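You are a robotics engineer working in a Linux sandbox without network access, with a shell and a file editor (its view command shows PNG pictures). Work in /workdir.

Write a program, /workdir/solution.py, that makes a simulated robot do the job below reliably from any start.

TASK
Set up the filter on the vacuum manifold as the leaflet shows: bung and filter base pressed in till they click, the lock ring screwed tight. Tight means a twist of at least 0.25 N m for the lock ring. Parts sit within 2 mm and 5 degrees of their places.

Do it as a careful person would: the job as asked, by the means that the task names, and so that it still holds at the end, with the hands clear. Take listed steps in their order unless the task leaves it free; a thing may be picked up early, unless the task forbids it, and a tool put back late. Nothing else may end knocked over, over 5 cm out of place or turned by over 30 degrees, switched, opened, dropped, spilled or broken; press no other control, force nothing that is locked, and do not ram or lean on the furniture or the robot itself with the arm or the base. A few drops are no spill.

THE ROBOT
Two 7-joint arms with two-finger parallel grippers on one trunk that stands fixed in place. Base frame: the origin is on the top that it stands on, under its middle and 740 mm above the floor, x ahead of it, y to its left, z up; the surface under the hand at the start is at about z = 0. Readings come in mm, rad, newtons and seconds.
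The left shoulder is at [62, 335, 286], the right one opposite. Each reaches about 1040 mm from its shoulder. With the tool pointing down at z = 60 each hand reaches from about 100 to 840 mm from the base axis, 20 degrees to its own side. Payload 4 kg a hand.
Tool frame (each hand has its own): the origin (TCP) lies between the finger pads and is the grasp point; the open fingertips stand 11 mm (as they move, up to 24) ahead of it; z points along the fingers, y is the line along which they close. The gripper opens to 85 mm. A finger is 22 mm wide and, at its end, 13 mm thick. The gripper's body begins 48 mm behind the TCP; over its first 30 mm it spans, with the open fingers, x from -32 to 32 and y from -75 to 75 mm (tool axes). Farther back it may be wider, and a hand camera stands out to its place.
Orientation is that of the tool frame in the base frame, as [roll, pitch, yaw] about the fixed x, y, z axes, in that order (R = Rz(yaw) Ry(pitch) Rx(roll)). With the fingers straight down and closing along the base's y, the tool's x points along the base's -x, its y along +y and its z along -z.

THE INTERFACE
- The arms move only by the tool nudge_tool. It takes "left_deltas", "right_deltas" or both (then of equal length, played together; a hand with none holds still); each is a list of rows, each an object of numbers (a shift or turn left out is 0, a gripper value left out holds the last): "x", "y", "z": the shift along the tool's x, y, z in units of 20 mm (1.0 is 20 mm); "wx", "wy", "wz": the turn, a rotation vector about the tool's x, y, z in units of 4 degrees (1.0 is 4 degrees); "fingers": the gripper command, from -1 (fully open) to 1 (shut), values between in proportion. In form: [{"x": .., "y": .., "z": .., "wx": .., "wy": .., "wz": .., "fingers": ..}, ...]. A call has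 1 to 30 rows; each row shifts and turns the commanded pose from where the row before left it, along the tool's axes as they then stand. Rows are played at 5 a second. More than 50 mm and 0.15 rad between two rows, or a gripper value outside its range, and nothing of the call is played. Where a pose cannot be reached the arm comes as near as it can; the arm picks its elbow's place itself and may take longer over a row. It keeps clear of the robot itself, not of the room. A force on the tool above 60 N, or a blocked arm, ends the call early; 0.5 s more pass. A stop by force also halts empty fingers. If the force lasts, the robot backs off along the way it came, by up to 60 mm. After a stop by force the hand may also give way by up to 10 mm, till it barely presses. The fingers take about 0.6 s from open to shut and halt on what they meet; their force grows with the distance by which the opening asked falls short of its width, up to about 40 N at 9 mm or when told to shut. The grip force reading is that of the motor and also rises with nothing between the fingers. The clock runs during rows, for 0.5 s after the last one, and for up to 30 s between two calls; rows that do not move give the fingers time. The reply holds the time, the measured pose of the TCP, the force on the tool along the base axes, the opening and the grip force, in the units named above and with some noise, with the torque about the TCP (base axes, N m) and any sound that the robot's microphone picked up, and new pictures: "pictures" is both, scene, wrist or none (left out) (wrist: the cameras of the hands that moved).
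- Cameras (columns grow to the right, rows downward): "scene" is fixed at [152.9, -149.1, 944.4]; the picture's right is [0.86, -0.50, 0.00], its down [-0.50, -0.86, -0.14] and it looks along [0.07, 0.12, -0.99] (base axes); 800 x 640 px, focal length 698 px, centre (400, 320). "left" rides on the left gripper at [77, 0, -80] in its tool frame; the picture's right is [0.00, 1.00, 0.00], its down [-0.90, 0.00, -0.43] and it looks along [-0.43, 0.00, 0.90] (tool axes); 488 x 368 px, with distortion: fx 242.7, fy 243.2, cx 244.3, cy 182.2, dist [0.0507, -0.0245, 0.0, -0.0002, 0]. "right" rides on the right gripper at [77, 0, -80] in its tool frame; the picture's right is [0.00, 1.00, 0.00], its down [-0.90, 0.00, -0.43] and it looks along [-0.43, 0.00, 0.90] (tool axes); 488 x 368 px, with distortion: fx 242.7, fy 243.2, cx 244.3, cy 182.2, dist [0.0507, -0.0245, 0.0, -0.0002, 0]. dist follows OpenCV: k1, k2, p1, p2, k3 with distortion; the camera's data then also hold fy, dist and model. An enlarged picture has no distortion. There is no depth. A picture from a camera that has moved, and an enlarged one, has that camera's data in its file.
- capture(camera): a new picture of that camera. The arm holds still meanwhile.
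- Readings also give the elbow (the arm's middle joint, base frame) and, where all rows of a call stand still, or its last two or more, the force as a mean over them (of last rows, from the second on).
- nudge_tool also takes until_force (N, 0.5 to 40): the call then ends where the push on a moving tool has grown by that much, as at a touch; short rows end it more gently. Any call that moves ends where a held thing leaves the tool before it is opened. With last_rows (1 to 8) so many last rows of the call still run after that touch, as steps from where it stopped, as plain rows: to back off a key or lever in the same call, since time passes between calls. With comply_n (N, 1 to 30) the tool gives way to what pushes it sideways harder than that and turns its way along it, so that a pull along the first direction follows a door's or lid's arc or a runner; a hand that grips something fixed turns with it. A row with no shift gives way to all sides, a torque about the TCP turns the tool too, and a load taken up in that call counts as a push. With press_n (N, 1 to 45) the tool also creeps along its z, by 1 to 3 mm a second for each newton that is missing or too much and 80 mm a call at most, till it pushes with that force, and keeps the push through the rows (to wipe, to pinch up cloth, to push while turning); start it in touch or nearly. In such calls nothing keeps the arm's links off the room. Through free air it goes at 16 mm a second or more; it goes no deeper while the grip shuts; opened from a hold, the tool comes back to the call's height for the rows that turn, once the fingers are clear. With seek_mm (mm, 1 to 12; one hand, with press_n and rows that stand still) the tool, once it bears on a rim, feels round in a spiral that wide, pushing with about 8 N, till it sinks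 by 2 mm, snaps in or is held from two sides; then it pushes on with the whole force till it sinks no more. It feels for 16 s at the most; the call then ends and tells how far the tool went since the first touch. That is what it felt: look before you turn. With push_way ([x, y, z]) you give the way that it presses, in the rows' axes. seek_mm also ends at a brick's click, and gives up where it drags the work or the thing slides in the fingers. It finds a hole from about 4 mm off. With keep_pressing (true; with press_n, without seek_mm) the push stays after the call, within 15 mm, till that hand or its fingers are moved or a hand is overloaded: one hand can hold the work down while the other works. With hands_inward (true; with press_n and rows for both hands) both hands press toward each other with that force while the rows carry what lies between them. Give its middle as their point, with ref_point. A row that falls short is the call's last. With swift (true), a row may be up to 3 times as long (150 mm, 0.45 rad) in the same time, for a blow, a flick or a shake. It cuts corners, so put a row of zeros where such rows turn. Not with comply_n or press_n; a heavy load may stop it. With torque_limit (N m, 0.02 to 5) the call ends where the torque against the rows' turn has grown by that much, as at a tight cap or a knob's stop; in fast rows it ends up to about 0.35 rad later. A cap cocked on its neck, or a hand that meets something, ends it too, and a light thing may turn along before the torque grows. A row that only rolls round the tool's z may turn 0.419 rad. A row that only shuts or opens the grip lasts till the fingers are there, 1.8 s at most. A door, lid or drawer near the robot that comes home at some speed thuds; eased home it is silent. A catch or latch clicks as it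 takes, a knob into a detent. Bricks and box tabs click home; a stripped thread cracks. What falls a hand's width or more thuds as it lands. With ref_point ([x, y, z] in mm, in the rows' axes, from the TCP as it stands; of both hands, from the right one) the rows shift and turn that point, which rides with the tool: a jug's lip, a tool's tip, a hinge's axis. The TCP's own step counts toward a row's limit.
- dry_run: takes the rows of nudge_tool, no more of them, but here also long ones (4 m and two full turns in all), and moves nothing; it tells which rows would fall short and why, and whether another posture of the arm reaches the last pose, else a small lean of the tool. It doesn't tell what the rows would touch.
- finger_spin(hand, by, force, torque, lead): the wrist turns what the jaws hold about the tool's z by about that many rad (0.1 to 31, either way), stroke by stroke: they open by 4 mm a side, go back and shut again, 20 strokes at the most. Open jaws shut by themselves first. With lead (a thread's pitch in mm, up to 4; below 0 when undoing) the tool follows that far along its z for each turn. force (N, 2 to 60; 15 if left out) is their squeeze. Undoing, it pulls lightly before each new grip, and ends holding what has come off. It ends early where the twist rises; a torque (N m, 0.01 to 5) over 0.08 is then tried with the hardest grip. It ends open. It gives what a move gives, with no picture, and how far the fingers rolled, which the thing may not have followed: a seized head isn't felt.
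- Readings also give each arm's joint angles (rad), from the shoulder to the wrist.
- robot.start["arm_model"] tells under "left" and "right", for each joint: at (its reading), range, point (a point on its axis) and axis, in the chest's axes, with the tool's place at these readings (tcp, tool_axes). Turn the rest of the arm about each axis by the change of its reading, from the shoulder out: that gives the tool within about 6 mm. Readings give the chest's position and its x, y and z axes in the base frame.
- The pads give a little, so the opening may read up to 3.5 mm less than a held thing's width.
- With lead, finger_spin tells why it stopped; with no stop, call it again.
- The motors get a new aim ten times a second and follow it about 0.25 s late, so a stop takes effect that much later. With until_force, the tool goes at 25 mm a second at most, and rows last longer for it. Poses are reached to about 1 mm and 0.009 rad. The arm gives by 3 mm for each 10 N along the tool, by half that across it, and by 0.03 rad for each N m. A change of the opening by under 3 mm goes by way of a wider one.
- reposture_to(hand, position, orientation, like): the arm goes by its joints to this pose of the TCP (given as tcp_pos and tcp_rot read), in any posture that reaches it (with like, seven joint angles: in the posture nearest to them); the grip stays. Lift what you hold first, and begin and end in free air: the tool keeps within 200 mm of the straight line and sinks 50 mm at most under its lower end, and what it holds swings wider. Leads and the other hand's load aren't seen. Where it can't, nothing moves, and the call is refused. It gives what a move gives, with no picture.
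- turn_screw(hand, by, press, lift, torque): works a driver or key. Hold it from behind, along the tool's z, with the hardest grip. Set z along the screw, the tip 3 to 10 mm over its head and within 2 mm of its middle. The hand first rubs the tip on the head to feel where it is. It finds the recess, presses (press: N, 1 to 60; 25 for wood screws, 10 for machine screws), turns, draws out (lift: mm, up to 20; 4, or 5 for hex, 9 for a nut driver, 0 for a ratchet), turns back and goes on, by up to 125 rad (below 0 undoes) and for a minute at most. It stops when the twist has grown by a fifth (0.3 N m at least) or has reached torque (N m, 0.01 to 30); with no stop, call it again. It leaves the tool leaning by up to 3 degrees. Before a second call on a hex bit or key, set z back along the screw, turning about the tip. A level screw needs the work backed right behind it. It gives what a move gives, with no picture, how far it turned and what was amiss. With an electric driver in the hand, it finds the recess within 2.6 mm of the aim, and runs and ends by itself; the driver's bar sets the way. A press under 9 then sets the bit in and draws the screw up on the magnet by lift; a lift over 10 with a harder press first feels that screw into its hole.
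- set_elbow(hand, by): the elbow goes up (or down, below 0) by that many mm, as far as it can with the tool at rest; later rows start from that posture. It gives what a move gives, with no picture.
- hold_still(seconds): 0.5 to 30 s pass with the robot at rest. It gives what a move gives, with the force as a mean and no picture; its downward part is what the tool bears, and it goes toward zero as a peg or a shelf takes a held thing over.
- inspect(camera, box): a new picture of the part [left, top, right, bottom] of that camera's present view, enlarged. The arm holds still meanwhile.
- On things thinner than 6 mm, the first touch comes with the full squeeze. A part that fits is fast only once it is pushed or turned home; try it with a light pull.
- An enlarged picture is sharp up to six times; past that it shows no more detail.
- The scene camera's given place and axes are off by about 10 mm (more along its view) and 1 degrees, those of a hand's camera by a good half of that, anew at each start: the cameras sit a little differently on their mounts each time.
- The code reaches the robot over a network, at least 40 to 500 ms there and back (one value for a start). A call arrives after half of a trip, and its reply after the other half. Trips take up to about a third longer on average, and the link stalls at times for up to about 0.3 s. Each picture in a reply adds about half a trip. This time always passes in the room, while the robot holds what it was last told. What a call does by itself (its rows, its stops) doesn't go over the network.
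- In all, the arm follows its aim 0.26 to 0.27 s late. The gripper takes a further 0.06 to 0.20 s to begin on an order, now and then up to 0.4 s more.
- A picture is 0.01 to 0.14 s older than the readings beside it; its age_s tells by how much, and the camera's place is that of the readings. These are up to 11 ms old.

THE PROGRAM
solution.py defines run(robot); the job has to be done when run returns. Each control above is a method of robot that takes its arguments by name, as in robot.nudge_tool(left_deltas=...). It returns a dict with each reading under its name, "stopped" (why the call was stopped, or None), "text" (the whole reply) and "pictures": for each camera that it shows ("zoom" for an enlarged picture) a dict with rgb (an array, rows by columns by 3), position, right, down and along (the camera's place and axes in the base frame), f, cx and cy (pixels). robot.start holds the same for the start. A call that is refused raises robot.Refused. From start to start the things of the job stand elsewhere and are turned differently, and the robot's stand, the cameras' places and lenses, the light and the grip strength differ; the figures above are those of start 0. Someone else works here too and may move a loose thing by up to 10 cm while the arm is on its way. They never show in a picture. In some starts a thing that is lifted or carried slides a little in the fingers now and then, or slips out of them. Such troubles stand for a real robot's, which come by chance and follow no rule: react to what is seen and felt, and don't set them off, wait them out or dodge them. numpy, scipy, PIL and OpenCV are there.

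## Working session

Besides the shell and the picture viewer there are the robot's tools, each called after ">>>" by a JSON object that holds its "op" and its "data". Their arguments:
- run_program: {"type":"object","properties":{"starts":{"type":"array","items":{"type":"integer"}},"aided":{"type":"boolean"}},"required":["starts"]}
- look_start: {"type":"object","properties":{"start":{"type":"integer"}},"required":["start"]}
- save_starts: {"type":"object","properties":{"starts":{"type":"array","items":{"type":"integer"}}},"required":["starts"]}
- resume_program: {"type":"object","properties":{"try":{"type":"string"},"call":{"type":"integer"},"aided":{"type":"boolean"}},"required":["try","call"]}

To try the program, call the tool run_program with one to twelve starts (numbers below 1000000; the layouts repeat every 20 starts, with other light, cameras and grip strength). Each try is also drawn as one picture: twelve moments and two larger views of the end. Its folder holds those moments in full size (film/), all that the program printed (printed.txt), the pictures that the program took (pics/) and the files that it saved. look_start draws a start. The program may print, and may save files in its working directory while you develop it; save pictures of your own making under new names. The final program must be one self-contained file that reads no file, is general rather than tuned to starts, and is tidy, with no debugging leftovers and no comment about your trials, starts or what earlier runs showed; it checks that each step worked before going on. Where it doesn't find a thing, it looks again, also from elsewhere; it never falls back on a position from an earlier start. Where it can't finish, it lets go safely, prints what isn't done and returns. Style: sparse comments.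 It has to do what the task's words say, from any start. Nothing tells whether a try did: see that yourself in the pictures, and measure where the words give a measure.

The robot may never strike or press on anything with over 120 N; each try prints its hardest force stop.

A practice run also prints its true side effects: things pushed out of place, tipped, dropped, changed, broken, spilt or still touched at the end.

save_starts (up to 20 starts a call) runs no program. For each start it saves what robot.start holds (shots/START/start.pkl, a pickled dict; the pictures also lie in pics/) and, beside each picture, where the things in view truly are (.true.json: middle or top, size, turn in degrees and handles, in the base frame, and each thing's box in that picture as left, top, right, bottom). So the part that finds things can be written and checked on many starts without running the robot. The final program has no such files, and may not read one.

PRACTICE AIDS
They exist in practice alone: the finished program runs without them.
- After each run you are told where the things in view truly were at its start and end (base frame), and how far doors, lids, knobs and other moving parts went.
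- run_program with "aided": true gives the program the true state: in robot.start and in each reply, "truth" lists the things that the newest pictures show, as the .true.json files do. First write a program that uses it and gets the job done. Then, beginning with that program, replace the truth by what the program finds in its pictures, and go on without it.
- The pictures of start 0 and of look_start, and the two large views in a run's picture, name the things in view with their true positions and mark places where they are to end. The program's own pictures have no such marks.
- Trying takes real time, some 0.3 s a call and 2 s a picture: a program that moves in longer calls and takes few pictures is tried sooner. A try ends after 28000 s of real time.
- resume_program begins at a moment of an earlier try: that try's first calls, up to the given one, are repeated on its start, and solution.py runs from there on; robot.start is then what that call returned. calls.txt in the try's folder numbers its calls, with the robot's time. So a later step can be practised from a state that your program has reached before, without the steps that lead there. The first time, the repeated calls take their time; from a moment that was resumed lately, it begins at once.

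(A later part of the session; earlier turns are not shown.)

View /workdir/tmp/a.png

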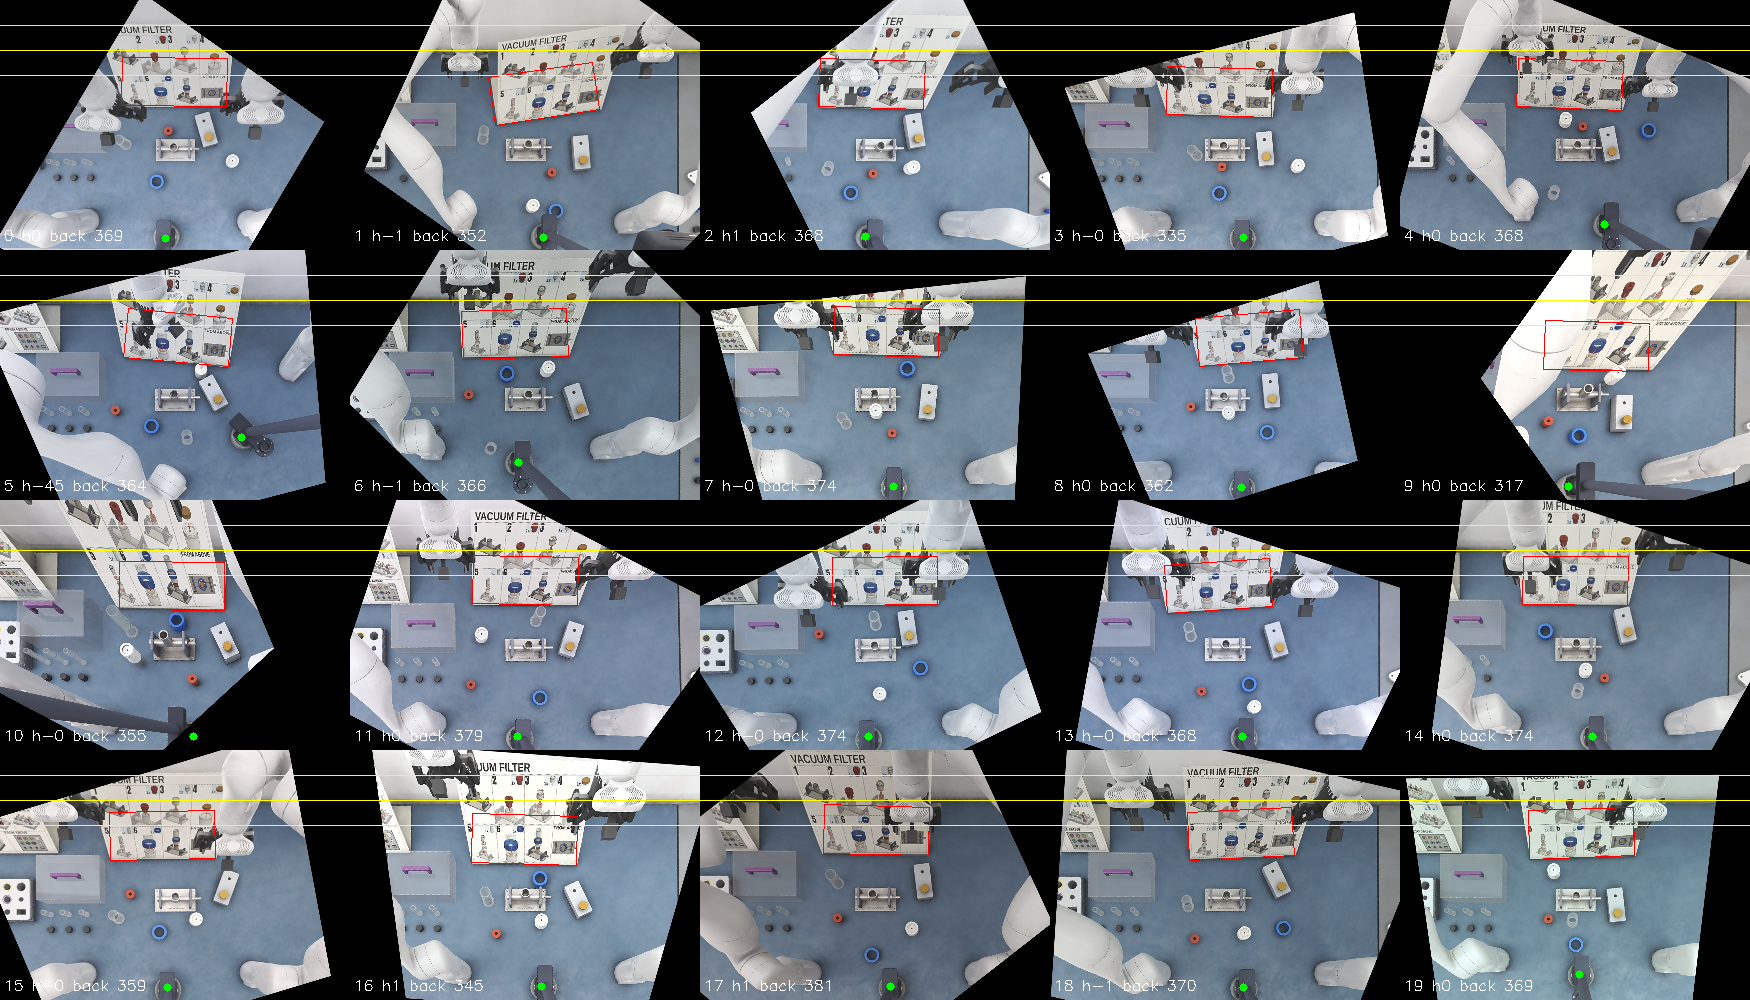

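```bash
cd /workdir && awk '/^\[194 /{f=1} /^\[211 /{exit} f' runs/036_start26/log.txt | cut -c1-190; echo; awk '/take disc/{f=1} /take funnel/{exit} f' runs/036_start20/log.txt | grep -v -E "   fit|   search|     shift"| cut -c1-190; grep -h -E "gauge|sits|slip|left the" runs/036_start{20,26,36}/log.txt | cut -c1-150 | uniq -f3 | head -50;  awk '/\] tighten/{f=1} f' runs/036_start20/log.txt | cut -c1-180 | tail -52 | grep -v fit
```

```text
[194 436s cpu124]    fit ring 0.69 [250.55 -29.43 262.09] moved [0.07 0.13 0.19] tilt 0.6 ([250.0, -30.0, 262.0], 0)
[194 436s cpu124]    fit ring 0.68 [250.52 -29.43 262.05] moved [0.04 0.13 2.15] tilt 0.6 ([250.0, -30.0, 262.0], 0)
[194 436s cpu124]    fit ring 0.52 [250.19 -29.47 261.1 ] moved [-0.3  0.1  3.2] tilt 0.4 ([250.0, -30.0, 262.0], 0)
[194 436s cpu124]    fit ring 0.28 [250.22 -29.47 257.85] moved [-0.26  0.09  1.95] tilt 0.4 ([250.0, -30.0, 262.0], 0)
[194 436s cpu124]    fit ring 0.21 [250.31 -29.45 253.55] moved [-0.17  0.12 -0.35] tilt 0.5 ([250.0, -30.0, 262.0], 0)
[194 436s cpu124]   gauge ring foot [-0.29 -0.   35.3 ] -> [-0.27 -0.13 35.11] turned 0.3
[200 448s cpu124]      shift [  0.   0. -12.] -> [249.9 -30.  231.1] [-0.07 -0.15 -0.28] 
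[201 451s cpu124]      shift [ -0.   0. -12.] -> [249.9 -29.6 219.5] [ 0.1  -0.11 -0.29] 
[202 455s cpu124]      shift [  0.   0. -12.] -> [250.  -29.3 207. ] [ 0.31 -0.15 -0.25] 
[203 459s cpu124]      shift [  0.   0. -12.] -> [250.5 -29.9 196. ] [ 0.07  0.01 -0.01] 
[204 462s cpu124]      shift [  0.   0. -12.] -> [250.2 -29.8 182.8] [-0.08  0.04 -0.42] 
[205 464s cpu124]    ! ['stopped in row 9 (left hand): the held thing left the tool; the commanded pose is now the measured one']
[205 464s cpu124]      shift [ -0.   0. -12.] -> [250.  -30.3 175.7] [ 1.1 -0.9  0.5] STOP
[206 466s cpu124]      shift [ 0.29 -0.17 -0.7 ] -> [250.  -30.3 175.7] [ 0.13 -0.09  0.04] 
[207 467s cpu124]    ! ["stopped in row 3 (left hand): the force on the tool changed by as much as was asked; the commanded pose now lies on the row's line, as far along as th"]
[207 467s cpu124]      shift [ 0.    0.   -5.09] -> [250.  -30.3 175.7] [ 0.3 -0.4  0.1] STOP
[208 468s cpu124]      shift [ 0.  -0.  -0.7] -> [250.  -30.4 175.7] [-0.1   0.42  2.26] 
[209 470s cpu125]      shift [-0.02  0.16 -0.7 ] -> [250.2 -30.3 175.7] [-1.18  0.03  4.65] 
[209 470s cpu125]   sink push 5.1 at [250.2 -30.3 175.7] over 8.6 F [-1.18  0.03  4.65] foot-axis [ -0.21  -0.18 140.59] 0.1s
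[213 482s cpu125]      shift [  0.   0. -12.] -> [251.7 -30.3 231. ] [-0.21  0.   -2.21] 
[214 485s cpu125]      shift [  0.  -0. -12.] -> [251.7 -30.2 219.2] [-0.02 -0.42 -2.59] 
[215 489s cpu125]      shift [  0.06  -0.2  -12.  ] -> [252.  -30.3 207.6] [ 0.08  0.18 -2.44] 
[216 492s cpu125]      shift [  0.  -0. -12.] -> [252.2 -30.9 195.3] [-0.44  0.08 -2.4 ] 
[217 496s cpu125]      shift [ -0.  -0. -12.] -> [251.9 -30.9 184.1] [-0.24  0.01 -0.75] 
[218 497s cpu125]      shift [ 0.  -0.  -0.7] -> [252.3 -31.4 183. ] [-0.28 -0.06 -1.02] 
[219 499s cpu125]      shift [-0.  -0.  -0.7] -> [251.7 -30.5 182.9] [-0.27 -0.28 -0.54] 
[220 500s cpu125]      shift [-0.01 -0.16 -0.7 ] -> [251.7 -30.5 181.6] [-0.17  0.15 -0.89] 
[221 502s cpu125]      shift [ 0.  -0.  -0.7] -> [251.7 -30.7 180.4] [-0.14 -0.25 -0.59] 
[222 503s cpu125]      shift [ 0.03 -0.15 -0.7 ] -> [251.7 -30.7 180.5] [ 0.06  0.11 -0.83] 
[223 504s cpu125]      shift [ 0.  -0.  -0.7] -> [251.7 -30.7 180.5] [-0.25 -0.08 -0.68] 
[224 506s cpu125]      shift [ 0.  -0.  -0.7] -> [251.7 -30.9 178.7] [-0.11  0.03 -0.66] 
[225 507s cpu125]      shift [ 0.  -0.  -0.7] -> [251.6 -30.9 178.5] [ 0.01  0.16 -0.88] 
[226 508s cpu125]      shift [ 0.  -0.  -0.7] -> [251.7 -30.7 177.3] [-0.01  0.26 -0.95] 
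[227 510s cpu125]      shift [ 0.  -0.  -0.7] -> [251.7 -31.  176.8] [-0.14  0.16  0.48] 
[228 511s cpu125]      shift [ 0.  -0.  -0.7] -> [251.6 -31.2 175.9] [-0.86  0.29  0.69] 
[229 512s cpu125]      shift [-0.15 -0.02 -0.7 ] -> [251.5 -31.2 175.8] [-0.75  0.54  2.42] 
[229 512s cpu125]   sink push 4.5 at [251.5 -31.2 175.8] over 8.7 F [-0.75  0.54  2.42] foot-axis [  1.41  -1.04 140.69] 0.1s
[233 524s cpu125]      shift [  0.   0. -12.] -> [250.7 -29.1 231. ] [-0.15 -0.2  -2.35] 
[234 528s cpu125]      shift [ -0.  -0. -12.] -> [250.  -29.1 219.3] [ 0.16 -0.05 -2.26] 
[235 531s cpu125]      shift [ -0.  -0. -12.] -> [250.9 -29.2 207.3] [-0.08 -0.23 -2.32] 
[236 535s cpu125]      shift [ -0.  -0. -12.] -> [250.6 -28.8 195.1] [-0.12 -0.59 -2.17] 
[237 539s cpu125]      shift [ -0.07  -0.15 -12.  ] -> [250.6 -29.5 183.6] [-0.06 -0.14 -0.43] 
[238 540s cpu125]      shift [-0.  -0.  -0.7] -> [250.3 -28.9 183. ] [-0.3  -0.08 -0.57] 
[239 542s cpu125]      shift [-0.  -0.  -0.7] -> [250.3 -28.9 183. ] [-0.04 -0.01 -0.65] 
[240 543s cpu125]      shift [-0.  -0.  -0.7] -> [250.5 -29.  181.7] [-0.16  0.04 -0.56] 
[241 544s cpu125]      shift [-0.   0.  -0.7] -> [250.2 -29.  180.6] [ 0.16  0.07 -0.82] 
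[242 546s cpu125]      shift [-0.   0.  -0.7] -> [250.2 -29.  180.6] [-0.22 -0.1  -0.55] 
[243 547s cpu125]      shift [-0.  -0.  -0.7] -> [251.1 -28.6 179.4] [ 0.19  0.24 -0.84] 
[244 548s cpu125]      shift [ 0.   0.  -0.7] -> [251.1 -28.6 179.4] [-0.16  0.13 -0.65] 
[245 550s cpu125]      shift [-0.   0.  -0.7] -> [250.9 -29.1 177.7] [ 0.12 -0.02 -0.88] 
[246 551s cpu125]      shift [-0.  -0.  -0.7] -> [250.9 -29.1 177.5] [-0.05 -0.23 -0.71] 
[247 552s cpu125]      shift [-0.  -0.  -0.7] -> [250.6 -28.7 176.8] [-0.28 -0.38  0.81] 
[248 554s cpu125]      shift [-0.12 -0.1  -0.7 ] -> [251.1 -29.6 176. ] [-0.22  0.25  0.75] 
[249 555s cpu125]      shift [-0.   0.  -0.7] -> [250.8 -29.2 175.9] [ 0.1 -0.6  1.6] 
[249 555s cpu125]   sink push 4.0 at [250.8 -29.2 175.9] over 8.8 F [ 0.1 -0.6  1.6] foot-axis [  0.46   0.99 140.79] 0.1s
[253 567s cpu125]      shift [  0.   0. -12.] -> [250.4 -28.4 230.4] [-0.12  0.14 -1.97] 
[254 571s cpu125]      shift [ -0.   0. -12.] -> [250.6 -28.6 218.5] [-0.12  0.03 -2.49] 
[255 574s cpu125]      shift [ -0.   0. -12.] -> [249.9 -29.  206.1] [-0.46  0.2  -2.1 ] 
[256 578s cpu125]      shift [ -0.   0. -12.] -> [250.9 -28.1 194. ] [ 0.03 -0.14 -2.07] 
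[257 581s cpu125]      shift [  0.  -0. -12.] -> [250.3 -28.3 182.9] [ 0.02 -0.31 -0.54] 
[258 583s cpu125]      shift [ 0.  -0.  -0.7] -> [250.3 -28.3 182.9] [ 0.2  -0.15 -0.51] 
[259 584s cpu125]      shift [ 0.  -0.  -0.7] -> [250.3 -28.6 181. ] [-0.08  0.   -0.59] 
[260 586s cpu125]      shift [-0.   0.  -0.7] -> [250.3 -28.6 180.8] [ 0.15  0.21 -0.63] 
[261 587s cpu125]      shift [ 0.   0.  -0.7] -> [250.3 -28.5 179.8] [ 0.1   0.08 -0.45] 
[262 588s cpu125]      shift [ 0.   0.  -0.7] -> [250.2 -28.7 178.8] [ 0.08  0.18 -0.63] 
[263 590s cpu125]      shift [ 0.   0.  -0.7] -> [250.2 -28.7 178.8] [-0.05 -0.13 -0.75] 
[264 591s cpu125]      shift [-0.  -0.  -0.7] -> [250.3 -28.8 177.5] [ 0.34 -0.04 -0.48] 
[265 592s cpu125]      shift [ 0.   0.  -0.7] -> [250.3 -28.8 177.5] [-0.15  0.07 -0.39] 
[266 594s cpu125]      shift [-0.   0.  -0.7] -> [250.5 -28.5 176.7] [0.16 0.02 0.76] 
[267 595s cpu125]      shift [ 0.   0.  -0.7] -> [250.1 -28.6 175.7] [ 0.02 -0.05  0.95] 
[268 596s cpu125]      shift [ 0.   0.  -0.7] -> [250.5 -28.3 175.7] [-1.31 -0.16  2.39] 
[268 596s cpu125]   sink push 4.7 at [250.5 -28.3 175.7] over 8.6 F [-1.31 -0.16  2.39] foot-axis [  0.1    1.68 140.59] 0.1s
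[272 608s cpu125]      shift [  0.   0. -12.] -> [249.5 -30.6 230.4] [-0.25  0.13 -2.3 ] 
[273 612s cpu125]      shift [ -0.   0. -12.] -> [250.  -30.4 218.2] [-0.11  0.09 -2.26] 
[274 615s cpu125]      shift [ -0.   0. -12.] -> [250.7 -29.9 206.9] [ 0.13 -0.02 -2.3 ] 
[275 619s cpu125]      shift [  0.   0. -12.] -> [249.9 -30.  194.2] [ 0.05  0.47 -2.57] 
[276 623s cpu125]      shift [  0.02   0.16 -12.  ] -> [249.8 -30.1 182.8] [-0.26  0.13 -1.01] 
[277 624s cpu125]      shift [-0.   0.  -0.7] -> [249.8 -30.1 182.9] [ 0.02 -0.25 -0.49] 
[278 626s cpu125]      shift [ 0.  -0.  -0.7] -> [249.9 -30.1 182.4] [ 0.2   0.21 -0.84] 
[279 627s cpu125]      shift [ 0.   0.  -0.7] -> [249.9 -29.8 181.2] [-0.26 -0.14 -0.61] 
[280 628s cpu125]      shift [-0.   0.  -0.7] -> [249.9 -29.8 181.2] [-0.1   0.03 -0.44] 
[281 630s cpu125]      shift [-0.   0.  -0.7] -> [250.5 -31.  179.9] [-0.12 -0.09 -0.62] 
[282 631s cpu125]      shift [-0.   0.  -0.7] -> [250.4 -30.9 178.7] [ 0.19  0.03 -0.44] 
[283 632s cpu125]      shift [ 0.   0.  -0.7] -> [250.3 -30.5 177.9] [-0.2   0.12 -0.44] 
[284 634s cpu125]      shift [-0.   0.  -0.7] -> [250.2 -30.4 177.9] [ 0.07  0.1  -0.63] 
[285 635s cpu125]      shift [ 0.   0.  -0.7] -> [250.2 -30.3 176.9] [-0.23 -0.31  0.26] 
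[286 636s cpu125]      shift [-0.  -0.  -0.7] -> [250.2 -30.2 176.9] [0.13 0.01 0.32] 
[287 638s cpu125]      shift [ 0.   0.  -0.7] -> [250.1 -30.3 176. ] [-0.24  0.1   0.59] 
[288 639s cpu125]      shift [-0.   0.  -0.7] -> [250.1 -30.3 176. ] [0.07 0.17 2.92] 
[288 639s cpu125]   sink push 5.5 at [250.1 -30.3 176. ] over 8.9 F [0.07 0.17 2.92] foot-axis [  0.01  -0.18 140.89] 0.1s
[292 651s cpu125]      shift [  0.   0. -12.] -> [249.7 -31.7 230.9] [-0.14 -0.06 -2.1 ] 
[293 654s cpu125]      shift [ -0.   0. -12.] -> [249.9 -31.5 218.8] [ 0.2  -0.37 -2.13] 
[294 658s cpu125]      shift [  0.  -0. -12.] -> [249.9 -31.1 207. ] [-0.22  0.16 -2.31] 
[295 662s cpu125]      shift [ -0.   0. -12.] -> [250.4 -30.6 194.9] [-0.48 -0.13 -2.78] 
[296 665s cpu125]      shift [ -0.  -0. -12.] -> [250.2 -30.7 183. ] [-0.45  0.09 -0.48] 
[297 667s cpu125]      shift [-0.   0.  -0.7] -> [250.2 -30.7 183.1] [ 0.21  0.29 -0.61] 
[298 668s cpu125]      shift [ 0.   0.  -0.7] -> [250.5 -30.6 181.8] [-0.17  0.14 -0.74] 
[299 669s cpu125]      shift [-0.   0.  -0.7] -> [249.7 -30.  181.7] [-0.19 -0.31 -0.45] 
[300 671s cpu125]      shift [-0.  -0.  -0.7] -> [250.3 -30.4 180.6] [ 0.14  0.17 -0.76] 
[301 672s cpu125]      shift [ 0.   0.  -0.7] -> [250.3 -30.4 180.5] [ 0.43  0.06 -0.66] 
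[302 674s cpu125]      shift [ 0.   0.  -0.7] -> [249.1 -30.7 178.6] [-0.06 -0.12 -0.65] 
[303 675s cpu125]      shift [ 0.  -0.  -0.7] -> [249.1 -30.7 178.6] [ 0.16  0.04 -0.69] 
[304 676s cpu125]      shift [ 0.   0.  -0.7] -> [249.8 -31.7 177.5] [ 0.02  0.1  -0.62] 
[305 678s cpu125]      shift [ 0.   0.  -0.7] -> [249.8 -31.7 177.3] [-0.13  0.2  -0.85] 
[306 679s cpu125]      shift [-0.   0.  -0.7] -> [249.8 -31.4 175.9] [-0.27  0.2   0.25] 
[307 680s cpu125]      shift [-0.   0.  -0.7] -> [250.4 -31.3 176.1] [-0.9  -0.13  2.14] 
[307 680s cpu125]   sink push 4.0 at [250.4 -31.3 176.1] over 9.0 F [-0.9  -0.13  2.14] foot-axis [  0.17  -1.25 140.99] 0.1s
[310 688s cpu126]   gauge ring foot [-0.27 -0.13 35.11] -> [-0.27 -0.13 35.11] turned 0.0
[316 699s cpu126]      shift [  0.   0. -12.] -> [250.2 -31.5 231.2] [-0.01 -0.08 -2.49] 
[317 703s cpu126]      shift [  0.  -0. -12.] -> [250.4 -31.1 219.2] [ 0.17 -0.12 -2.18] 
[318 707s cpu126]      shift [  0.  -0. -12.] -> [250.3 -31.2 207.8] [ 0.01 -0.25 -1.94] 
[319 710s cpu126]      shift [  0.  -0. -12.] -> [250.5 -31.1 195. ] [-0.16  0.23 -1.79] 
[320 714s cpu126]      shift [  0.   0. -12.] -> [250.7 -31.  183.4] [ 0.23 -0.1  -0.59] 
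[321 715s cpu126]      shift [ 0.  -0.  -0.7] -> [251.2 -31.9 182.9] [-0.14 -0.18 -0.33] 
[322 716s cpu126]      shift [ 0.  -0.  -0.7] -> [251.2 -31.8 182.7] [ 0.14  0.01 -0.46] 
[323 718s cpu126]      shift [ 0.  -0.  -0.7] -> [251.1 -31.6 181.3] [-0.29  0.31 -0.55] 
[324 719s cpu126]      shift [-0.   0.  -0.7] -> [251.2 -31.7 181. ] [-0.06 -0.06 -0.77] 
[325 721s cpu126]      shift [ 0.  -0.  -0.7] -> [251.1 -31.4 180.5] [-0.02  0.15 -0.48] 
[326 722s cpu126]      shift [ 0.   0.  -0.7] -> [250.8 -31.4 179. ] [ 0.06  0.28 -0.71] 
[327 723s cpu126]      shift [ 0.   0.  -0.7] -> [250.1 -31.5 179. ] [ 0.2   0.13 -0.78] 
[328 725s cpu126]      shift [ 0.   0.  -0.7] -> [250.1 -31.5 178.8] [-0.15  0.4  -0.59] 
[329 726s cpu126]      shift [ 0.   0.  -0.7] -> [250.1 -31.7 177.6] [-0.18  0.12 -0.74] 
[330 728s cpu126]      shift [ 0.   0.  -0.7] -> [250.  -31.7 177.5] [ 0.01 -0.11 -0.51] 
[331 729s cpu126]      shift [ 0.  -0.  -0.7] -> [250.8 -31.  175.9] [-0.5   0.35  0.52] 
[332 730s cpu126]      shift [-0.   0.  -0.7] -> [250.8 -31.1 175.9] [-0.7   0.44  2.4 ] 
[332 730s cpu126]   sink push 4.6 at [250.8 -31.1 175.9] over 8.8 F [-0.7   0.44  2.4 ] foot-axis [  0.64  -1.05 140.79] 0.1s
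[336 742s cpu126]      shift [  0.   0. -12.] -> [251.9 -30.2 230.4] [-0.1  -0.04 -2.45] 
[337 746s cpu126]      shift [ -0.16   0.   -12.  ] -> [251.5 -29.6 218.9] [ 0.17  0.04 -2.28] 
[338 749s cpu126]      shift [ -0.   0. -12.] -> [250.9 -28.9 206.8] [-0.22 -0.26 -1.84] 
[339 753s cpu126]      shift [ -0.19  -0.05 -12.  ] -> [251.2 -30.  194.9] [-0.28 -0.43 -2.41] 
[340 757s cpu126]      shift [ -0.21  -0.1  -12.  ] -> [252.  -29.8 184.6] [-0.05 -0.07 -0.82] 
[341 758s cpu126]      shift [-0.  -0.  -0.7] -> [252.  -29.8 184.6] [ 0.07 -0.15 -0.36] 
[342 760s cpu126]      shift [-0.  -0.  -0.7] -> [251.6 -29.9 182.9] [ 0.08  0.01 -0.61] 
[343 761s cpu126]      shift [-0.   0.  -0.7] -> [251.6 -29.9 182.7] [-0.08 -0.26 -0.77] 
[344 762s cpu126]      shift [-0.15 -0.05 -0.7 ] -> [251.9 -29.6 181.3] [-0.29  0.08 -0.52] 
[345 764s cpu126]      shift [-0.21  0.03 -0.7 ] -> [252.  -29.6 181.4] [-0.13  0.07 -0.36] 
[346 765s cpu126]      shift [-0.17  0.03 -0.7 ] -> [251.8 -29.6 180. ] [-0.17  0.03 -0.91] 
[347 766s cpu126]      shift [-0.18  0.02 -0.7 ] -> [250.4 -29.2 179.5] [ 0.02  0.31 -0.44] 
[348 768s cpu126]      shift [-0.13  0.09 -0.7 ] -> [250.9 -30.3 178.1] [-0.06  0.06 -0.53] 
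[349 769s cpu126]      shift [-0.15  0.03 -0.7 ] -> [250.4 -29.4 177.9] [ 0.04 -0.18 -0.44] 
[350 771s cpu126]      shift [-0.  -0.  -0.7] -> [250.6 -29.9 177. ] [0.31 0.17 0.5 ] 
[351 772s cpu126]      shift [-0.   0.  -0.7] -> [250.6 -29.7 176.1] [-0.03 -0.01  0.52] 
[352 773s cpu126]      shift [-0.   0.  -0.7] -> [250.6 -29.8 176. ] [-0.12  0.06  2.29] 
[352 773s cpu126]   sink push 4.8 at [250.6 -29.8 176. ] over 8.9 F [-0.12  0.06  2.29] foot-axis [  0.33   0.43 140.89] 0.1s
[356 785s cpu126]      shift [  0.   0. -12.] -> [251.2 -28.9 230.4] [ 0.06 -0.06 -2.09] 
[357 789s cpu126]      shift [  0.   0. -12.] -> [251.7 -28.9 218.8] [-0.07  0.03 -2.08] 
[358 792s cpu126]      shift [  0.   0. -12.] -> [252.  -28.8 206.7] [ 0.12 -0.11 -2.29] 
[359 796s cpu126]      shift [  0.   0. -12.] -> [251.9 -28.8 194.2] [-0.3  -0.35 -2.56] 
[360 800s cpu126]      shift [  0.  -0. -12.] -> [252.1 -29.  183.3] [-0.2  -0.17 -0.24] 
[361 801s cpu126]      shift [ 0.  -0.  -0.7] -> [252.  -29.  183.1] [-0.36 -0.11 -0.54] 
[362 802s cpu126]      shift [ 0.   0.  -0.7] -> [251.9 -29.2 181.6] [ 0.08  0.18 -0.53] 
[363 804s cpu126]      shift [ 0.   0.  -0.7] -> [252.  -29.1 181.2] [-0.22 -0.28 -0.37] 
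[364 805s cpu126]      shift [ 0.  -0.  -0.7] -> [251.8 -29.  179.6] [-0.1  -0.1  -0.87] 
[365 806s cpu126]      shift [ 0.   0.  -0.7] -> [251.8 -29.1 179.5] [ 0.04  0.02 -0.9 ] 
[366 808s cpu126]      shift [ 0.   0.  -0.7] -> [251.9 -28.9 178.4] [-0.06 -0.13 -0.96] 
[367 809s cpu126]      shift [ 0.   0.  -0.7] -> [251.9 -28.9 178.4] [-0.05 -0.03 -0.82] 
[368 810s cpu126]      shift [ 0.   0.  -0.7] -> [251.9 -29.3 177.1] [-0.37  0.29  0.93] 
[369 812s cpu126]      shift [ 0.   0.  -0.7] -> [251.9 -29.3 177.2] [-0.34 -0.05  0.78] 
[370 813s cpu126]      shift [ 0.   0.  -0.7] -> [252.3 -29.  176.6] [-1.   -0.48  1.81] 
[370 813s cpu127]   sink push 4.0 at [252.3 -29.  176.6] over 9.5 F [-1.   -0.48  1.81] foot-axis [  2.11   0.98 141.49] 0.1s
< truncated lines 161-319 >
... force on the tool changed by as much as was asked; the commanded pose now lies on the row's line, as far along as th"]
[541 1181s cpu136] FAILED in put_down the left hand didn't get there (stopped in row 2 (left hand): the force on the tool changed by as much as was asked; the commanded pose now lies on the 
[541 1181s cpu136] === step; stack ['bung', 'base', 'disc', 'funnel'] ['snap', 'snap', 'pop']
[541 1181s cpu136] put_down left
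[542 1181s cpu137]   gauge ring foot [-0.27 -0.13 35.11] -> [-0.27 -0.13 35.11] turned 0.0
[542 1181s cpu138]   plan left [400. 120. 125.] h30 t0 way [125] from q [ 0.49  0.45 -0.09  1.93  0.06  0.76 -1.14] 1.4s
[544 1185s cpu138]    ! ["stopped in row 2 (left hand): the force on the tool changed by as much as was asked; the commanded pose now lies on the row's line, as far along as th"]
[544 1185s cpu138] FAILED in put_down the left hand didn't get there (stopped in row 2 (left hand): the force on the tool changed by as much as was asked; the commanded pose now lies on the 
[544 1185s cpu138] === step; stack ['bung', 'base', 'disc', 'funnel'] ['snap', 'snap', 'pop']
[544 1185s cpu138] put_down left
[545 1185s cpu139]   gauge ring foot [-0.27 -0.13 35.11] -> [-0.27 -0.13 35.11] turned 0.0
[545 1185s cpu140]   plan left [400. 120. 125.] h30 t0 way [125] from q [ 0.49  0.45 -0.08  1.93  0.06  0.76 -1.14] 1.4s
[547 1189s cpu140]    ! ["stopped in row 2 (left hand): the force on the tool changed by as much as was asked; the commanded pose now lies on the row's line, as far along as th"]
[547 1189s cpu140] FAILED in put_down the left hand didn't get there (stopped in row 2 (left hand): the force on the tool changed by as much as was asked; the commanded pose now lies on the 
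[547 1189s cpu140] === step; stack ['bung', 'base', 'disc', 'funnel'] ['snap', 'snap', 'pop']
[547 1189s cpu140] put_down left
[548 1189s cpu141]   gauge ring foot [-0.27 -0.13 35.11] -> [-0.27 -0.13 35.11] turned 0.0
[548 1189s cpu143]   plan left [400. 120. 125.] h30 t0 way [125] from q [ 0.49  0.45 -0.08  1.93  0.06  0.76 -1.14] 1.4s
[550 1194s cpu143]    ! ["stopped in row 2 (left hand): the force on the tool changed by as much as was asked; the commanded pose now lies on the row's line, as far along as th"]
[550 1194s cpu143] FAILED in put_down the left hand didn't get there (stopped in row 2 (left hand): the force on the tool changed by as much as was asked; the commanded pose now lies on the 
[550 1194s cpu143] === step; stack ['bung', 'base', 'disc', 'funnel'] ['snap', 'snap', 'pop']
[550 1194s cpu143] put_down left
[551 1194s cpu143]   gauge ring foot [-0.27 -0.13 35.11] -> [-0.27 -0.13 35.11] turned 0.0
[551 1194s cpu145]   plan left [400. 120. 125.] h30 t0 way [125] from q [ 0.49  0.45 -0.08  1.93  0.06  0.76 -1.13] 1.3s
[553 1198s cpu145]    ! ["stopped in row 2 (left hand): the force on the tool changed by as much as was asked; the commanded pose now lies on the row's line, as far along as th"]
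[553 1198s cpu145] FAILED in put_down the left hand didn't get there (stopped in row 2 (left hand): the force on the tool changed by as much as was asked; the commanded pose now lies on the 
[553 1198s cpu145] === step; stack ['bung', 'base', 'disc', 'funnel'] ['snap', 'snap', 'pop']
[553 1198s cpu145] put_down left
[554 1198s cpu145]   gauge ring foot [-0.27 -0.13 35.11] -> [-0.27 -0.13 35.11] turned 0.0
[554 1198s cpu147]   plan left [400. 120. 125.] h30 t0 way [125] from q [ 0.49  0.45 -0.08  1.92  0.05  0.77 -1.13] 1.5s
[556 1202s cpu147]    ! ["stopped in row 2 (left hand): the force on the tool changed by as much as was asked; the commanded pose now lies on the row's line, as far along as th"]
[556 1202s cpu147] FAILED in put_down the left hand didn't get there (stopped in row 2 (left hand): the force on the tool changed by as much as was asked; the commanded pose now lies on the 
[556 1202s cpu147] === step; stack ['bung', 'base', 'disc', 'funnel'] ['snap', 'snap', 'pop']
[556 1202s cpu147] put_down left
[557 1202s cpu147]   gauge ring foot [-0.27 -0.13 35.11] -> [-0.27 -0.13 35.11] turned 0.0
[557 1202s cpu149]   plan left [400. 120. 125.] h30 t0 way [125] from q [ 0.5   0.45 -0.08  1.93  0.06  0.77 -1.14] 1.3s
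[559 1206s cpu149]    ! ["stopped in row 2 (left hand): the force on the tool changed by as much as was asked; the commanded pose now lies on the row's line, as far along as th"]
[559 1206s cpu149] FAILED in put_down the left hand didn't get there (stopped in row 2 (left hand): the force on the tool changed by as much as was asked; the commanded pose now lies on the 

[113 262s cpu56] take disc
[114 262s cpu58]   noticed ['stand', 'disc', 'funnel', 'ring']
[114 262s cpu60]   plan right [ 396. -167.   94.] h105 t0 way [94] from q [ 0.4   0.22  0.91  1.35 -0.17  1.66  1.01] 2.0s
[114 262s cpu60]   plan right [ 396. -167.  250.] h105 t0 way [250] from q [ 0.4   0.22  0.91  1.35 -0.17  1.66  1.01] 0.2s
[116 269s cpu62]   noticed ['stand', 'disc']
[116 269s cpu63]   plan right [ 394. -165.   94.] h120 t0 way [94] from q [ 0.83  0.23  0.47  1.82 -0.11  1.12  1.51] 1.0s
[123 282s cpu63]   fingers right 0 -> 31.0 43.7 at [ 394.7 -165.7   64.9] F [-0.02 -0.04 -0.21] 0.0s
[125 286s cpu63] put_on right
[125 286s cpu64]   plan right [350. -30. 198.] h135 t-0 way [198, 198, 198] from q [ 0.75  0.37  0.38  2.   -0.17  0.81  1.82] 1.2s
[126 290s cpu64]    ! ['heard: thud', 'stopped in row 10 (right hand): the held thing left the tool; the commanded pose is now the measured one']
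[126 290s cpu64] FAILED in put_on the disc slipped out of the fingers
[126 290s cpu64] === step; stack ['bung', 'base'] ['snap', 'snap', 'pop', 'thud']
[126 290s cpu65]   plan right [ 430. -440.  410.] h60 t0 way [410] from q [ 0.99  0.37  0.26  1.77 -0.11  1.01  1.67] 0.6s
[127 295s cpu65] take disc
[128 295s cpu66]   noticed ['stand', 'disc', 'funnel', 'ring']
[128 295s cpu69]   plan left [480. 205.  56.] h-90 t0 way [410, 410, 56] from q [-0.14  0.17  0.2   1.35 -0.04  1.63  0.33] 2.6s
[128 295s cpu69]   plan left [480. 205. 250.] h-90 t0 way [250] from q [-0.14  0.17  0.2   1.35 -0.04  1.63  0.33] 0.3s
[130 304s cpu71]   noticed ['stand', 'disc', 'funnel']
[130 304s cpu73]   plan left [482. 205.  56.] h-90 t0 way [56] from q [ 0.13  0.37 -0.21  1.6   0.08  1.18  1.21] 1.4s
[137 318s cpu73]   fingers left 0 -> 30.8 44.0 at [481.4 203.6  27.7] F [ 0.09 -0.06  0.03] 0.0s
[139 322s cpu73] put_on left
[139 322s cpu75]   plan left [350. -31. 199.] h-105 t-0 way [199, 199, 199] from q [ 0.17  0.56 -0.17  1.81  0.14  0.78  1.16] 1.7s
[142 328s cpu75]   gauge disc foot [-0.65  0.   27.7 ] -> [-0.45  0.11 27.03] turned 0.2
[151 344s cpu75]   sink push 5.2 at [350.1 -31.3 150.4] over 2.9 F [-0.43  0.61  4.64] foot-axis [  0.24  -0.77 123.37] 0.0s
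[151 344s cpu75] let_go left
[153 347s cpu75]   fingers left 44 -> 43.9 0.1 at [349.6 -30.8 149.9] F [-0.07 -0.1   0.84] 0.0s
[154 349s cpu76]   plan left [338. -73. 176.] h-105 t0 way [176] from q [ 0.67  0.5  -0.34  1.61  0.19  1.06  0.77] 1.0s
[156 351s cpu77]   sits disc True [ 0.05 -0.13  0.28] tilt 0.3 1.5s
[156 351s cpu77] === step; stack ['bung', 'base', 'disc'] ['snap', 'snap', 'pop', 'thud']
[156 351s cpu78]   plan left [430. 440. 410.] h-30 t0 way [410] from q [ 0.77  0.57 -0.31  1.54  0.19  1.05  0.7 ] 0.8s
[53 140s cpu41]   gauge bung foot [-0.14 -0.   42.1 ] -> [-0.59 -0.08 42.31] turned 0.1
[76 179s cpu43]   sits bung True [-0.14  0.04  0.48] tilt 0.1 1.4s
[92 220s cpu54]   gauge base foot [ 0.18 -0.   72.1 ] -> [ 0.86  0.12 71.25] turned 0.1
[112 256s cpu56]   sits base True [-0.   -0.02  1.12] tilt 0.2 1.3s
[126 290s cpu64]    ! ['heard: thud', 'stopped in row 10 (right hand): the held thing left the tool; the commanded pose is now the measured one']
[126 290s cpu64] FAILED in put_on the disc slipped out of the fingers
[142 328s cpu75]   gauge disc foot [-0.65  0.   27.7 ] -> [-0.45  0.11 27.03] turned 0.2
[156 351s cpu77]   sits disc True [ 0.05 -0.13  0.28] tilt 0.3 1.5s
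[172 396s cpu93]   gauge funnel foot [ 0.31  0.   85.3 ] -> [ 0.56  0.02 84.92] turned 0.1
[189 424s cpu95]   sits funnel True [ 0.06  0.21 -0.36] tilt 0.5 1.3s
[205 465s cpu106]   gauge ring foot [ 0.24 -0.   34.3 ] -> [ 0.79 -0.04 34.48] turned 0.3
[226 510s cpu107]   sits ring True [-0.15 -0.03  0.08] tilt 0.1 1.2s
[425 938s cpu116]   sits ring True [ 0.31 -0.23  0.42] tilt 0.2 1.9s
[55 158s cpu63]   gauge bung foot [-0.37  0.   42.6 ] -> [-0.43 -0.02 42.74] turned 0.2
[72 185s cpu65]   sits bung True [-0.11  0.02  0.32] tilt 0.2 1.3s
[88 222s cpu76]   gauge base foot [ 0.13 -0.   71.5 ] -> [ 0.46 -0.02 70.81] turned 0.1
[112 260s cpu78]   sits base True [-0.04  0.05  1.2 ] tilt 0.2 1.4s
[128 299s cpu88]   gauge disc foot [ 0.25  0.   27.  ] -> [ 0.45 -0.1  26.69] turned 0.1
[144 323s cpu90]   sits disc True [0.4  0.27 0.38] tilt 0.2 1.9s
[162 375s cpu111]   gauge funnel foot [-0.25 -0.   85.5 ] -> [-0.54 -0.03 88.52] turned 0.3
[178 398s cpu112]   sits funnel True [ 0.29 -0.04  0.73] tilt 0.4 1.3s
[194 436s cpu124]   gauge ring foot [-0.29 -0.   35.3 ] -> [-0.27 -0.13 35.11] turned 0.3
[205 464s cpu124]    ! ['stopped in row 9 (left hand): the held thing left the tool; the commanded pose is now the measured one']
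[310 688s cpu126]   gauge ring foot [-0.27 -0.13 35.11] -> [-0.27 -0.13 35.11] turned 0.0
[53 144s cpu41]   gauge bung foot [ 0.34  0.   43.  ] -> [-0.37  0.03 43.49] turned 0.2
[76 183s cpu43]   sits bung True [ 0.01 -0.04 -0.31] tilt 0.2 1.4s
[92 224s cpu54]   gauge base foot [-0.98 -0.   72.3 ] -> [-0.93  0.04 72.29] turned 0.1
[112 261s cpu55]   sits base True [0.01 0.22 0.25] tilt 0.2 1.3s
[128 301s cpu64]   gauge disc foot [-0.18 -0.   27.4 ] -> [-0.58  0.05 27.33] turned 0.0
[143 326s cpu66]   sits disc True [ 0.04  0.21 -0.23] tilt 0.1 1.5s
[159 367s cpu77]   gauge funnel foot [-0.29 -0.   85.6 ] -> [-0.47 -0.03 85.78] turned 0.2
[174 392s cpu78]   sits funnel True [ 0.15 -0.14 -0.66] tilt 0.4 1.5s
[190 432s cpu88]   gauge ring foot [ 0.05 -0.   34.1 ] -> [-0.07 -0.02 34.49] turned 0.3
[211 478s cpu89]   sits ring True [-0.06  0.42  0.13] tilt 0.1 1.5s
[407 919s cpu99]   sits ring True [ 0.1   0.03 -0.03] tilt 0.2 2.0s
[399 892s cpu113]    twist 0.02 [0.11 0.   0.02] [-0.07 -0.03 -0.02] [357. -38. 142.] h131 t58 [ 0.48 -0.01  0.05] [ 0.1  0.  -0.4]
[400 893s cpu113]    twist 0.40 [0.01 0.   0.37] [ 0.   -0.04 -0.43] [357. -38. 142.] h130 t58 [0.67 0.1  0.42] [-0.2  0.1  0.2]
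[401 895s cpu113]    twist 0.17 [0.13 0.02 0.19] [-0.13 -0.06 -0.16] [357. -38. 142.] h129 t58 [0.85 0.   0.03] [-0.2 -0.4 -0.5]
[402 896s cpu113]    twist 0.46 [-0.1  -0.01  0.46] [ 0.08 -0.05 -0.45] [356. -38. 142.] h129 t58 [0.93 0.24 0.18] [-0.5  0.   0.4]
[403 897s cpu113]    twist -0.23 [ 0.23 -0.09 -0.23] [-0.18 -0.1   0.24] [357. -38. 142.] h128 t58 [ 0.63 -0.21  0.37] [-1.1 -0.2  0. ]
[404 899s cpu113]    twist 0.33 [-0.18  0.01  0.32] [ 0.14  0.   -0.35] [356. -39. 142.] h127 t58 [ 1.23 -0.09  0.34] [-1.4  0.1  0.2]
[405 900s cpu113]    twist 0.39 [ 0.13 -0.04  0.4 ] [-0.12 -0.07 -0.38] [356. -39. 142.] h127 t58 [ 1.14 -0.21  0.24] [-0.6  0.4  0. ]
[406 902s cpu113]    twist 0.35 [-0.27  0.11  0.37] [ 0.15  0.11 -0.33] [356. -38. 142.] h126 t58 [-0.37 -1.33  0.05] [0.5 0.  0.3]
[407 904s cpu113]    twist 0.23 [0.11 0.08 0.22] [-0.17 -0.09 -0.23] [356. -39. 142.] h125 t58 [ 0.46 -1.17  0.28] [0.1 0.2 0.9]
[408 905s cpu113]    twist 0.29 [0.23 0.01 0.29] [-0.2 -0.1 -0.3] [356. -39. 142.] h124 t58 [0.23 0.2  0.35] [ 1.6  0.  -0.2]
[409 907s cpu113]    twist 0.73 [-0.03 -0.08  0.73] [ 0.03 -0.01 -0.74] [355. -39. 142.] h123 t58 [0.86 0.34 0.53] [-0.1  0.5  0.4]
[410 908s cpu113]    twist 0.49 [-0.23  0.09  0.45] [ 0.16  0.13 -0.54] [356. -39. 142.] h122 t58 [ 0.82 -0.07  0.45] [-0.5 -0.3  0.6]
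[410 908s cpu113] back_out right
[411 909s cpu113]   fingers right 72 -> 71.6 0.0 at [355.5 -38.9 141.6] F [-0.18  0.2   0.1 ] 0.0s
[412 912s cpu114]   plan right [ 430. -440.  410.] h60 t0 way [410] from q [-0.07  0.74 -0.14  1.77 -0.78  1.33  2.54] 0.6s
[414 918s cpu114]      shift [0. 0. 0.] -> [355.  -20.5  89.7] [-0.6   0.31 -0.07] 
[415 919s cpu114]    ! ["stopped in row 3 (left hand): the force on the tool changed by as much as was asked; the commanded pose now lies on the row's line, as far along as th"]
[415 919s cpu114]      shift [ 0.   0.  -4.5] -> [355.  -20.5  89.7] [-0.1 -0.9  0.9] STOP
[416 921s cpu114]      shift [ 0.12 -0.3  -0.7 ] -> [355.  -20.5  89.7] [-1.67  1.96  2.88] 
[417 922s cpu114]      shift [-0.27  0.41 -0.7 ] -> [355.  -20.5  89.6] [-0.18  0.52  2.49] 
[418 924s cpu114]      shift [ 0.   0.  -0.7] -> [355.  -20.5  89.6] [-0.34  0.55  5.06] 
[419 925s cpu114]      shift [ 0.   0.  -0.7] -> [355.  -20.5  89.6] [-0.18  1.07  6.74] 
[420 927s cpu114]      shift [ 0.1   0.19 -0.7 ] -> [355.  -20.5  89.6] [-0.26  1.78  9.07] 
[420 927s cpu114]   sink push 9.1 at [355.  -20.5  89.6] over 7.9 F [-0.26  1.78  9.07] 0.0s
[421 928s cpu114]      shift [0.   0.   2.74] -> [355.  -20.6  89.6] [-0.11  0.38  2.63] 
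[421 928s cpu114] back_out left
[422 930s cpu114]   fingers left 64 -> 64.5 0.1 at [355.  -20.7  88.4] F [0.26 0.07 0.91] 0.0s
[423 933s cpu115]   plan left [318. -62. 256.] h-135 t0 way [256, 256, 256] from q [-0.1   1.04 -0.22  1.8  -0.98  1.25  2.76] 1.2s
[425 938s cpu116]   sits ring True [ 0.31 -0.23  0.42] tilt 0.2 1.9s
[425 938s cpu116] === step; stack ['bung', 'base', 'disc', 'funnel', 'ring'] ['snap', 'snap', 'pop', 'thud']
[425 938s cpu116]   plan left [430. 440. 410.] h-60 t0 way [410] from q [ 0.92  0.43 -0.09  1.48  0.04  1.23  1.34] 0.6s
[426 945s cpu116] click_bung
[426 945s cpu119]   plan left [371.  56. 118.] h-104 t60 way [410, 'J', 118] from q [ 0.15  0.17  0.56  1.36 -0.09  1.63  1.44] 2.4s
[434 966s cpu119]    ! ['heard: snap']
[434 966s cpu119]   fingers left 0 -> 33.2 43.9 at [356.3  -6.1  79.8] F [-0.17  0.16  0.12] 0.0s
[435 968s cpu119]    ! ['heard: pop']
[435 968s cpu119]      shift [0. 0. 3.] -> [355.9  -6.3  82.8] [ 0.11  0.55 -4.75] 
[436 970s cpu119]    ! ['heard: snap', "stopped in row 6 (left hand): the force on the tool changed by as much as was asked; the commanded pose now lies on the row's line, as far a
[436 970s cpu119]      shift [ 0.   0.  -5.3] -> [356.4  -6.   79.6] [ 0.7  0.5 -0.9] STOP
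[437 971s cpu119]      shift [ 0.  -0.  -0.7] -> [356.4  -5.9  79.6] [ 0.33  0.51 -0.44] 
[438 973s cpu119]      shift [ 0.  -0.  -0.7] -> [356.3  -5.9  79.6] [0.28 0.34 2.66] 
[438 973s cpu119]   sink push 7.4 at [356.3  -5.9  79.6] over 5.6 F [0.28 0.34 2.66] 0.0s
[439 974s cpu119]      shift [0.08 0.1  1.48] -> [356.3  -5.9  79.7] [ 0.34 -0.31  0.32] 
[439 974s cpu119] back_out left
[440 976s cpu119]   fingers left 46 -> 46.8 0.1 at [356.   -6.2  80.5] F [ 0.53 -0.39  0.2 ] 0.0s
[441 978s cpu119] === step; stack ['bung', 'base', 'disc', 'funnel', 'ring'] ['snap', 'snap', 'pop', 'thud', 'snap', 'pop', 'snap']
[441 978s cpu119]   plan left [430. 440. 410.] h-60 t0 way [410] from q [-0.45  0.97 -0.71  2.09 -0.85  0.64  2.55] 0.6s
```

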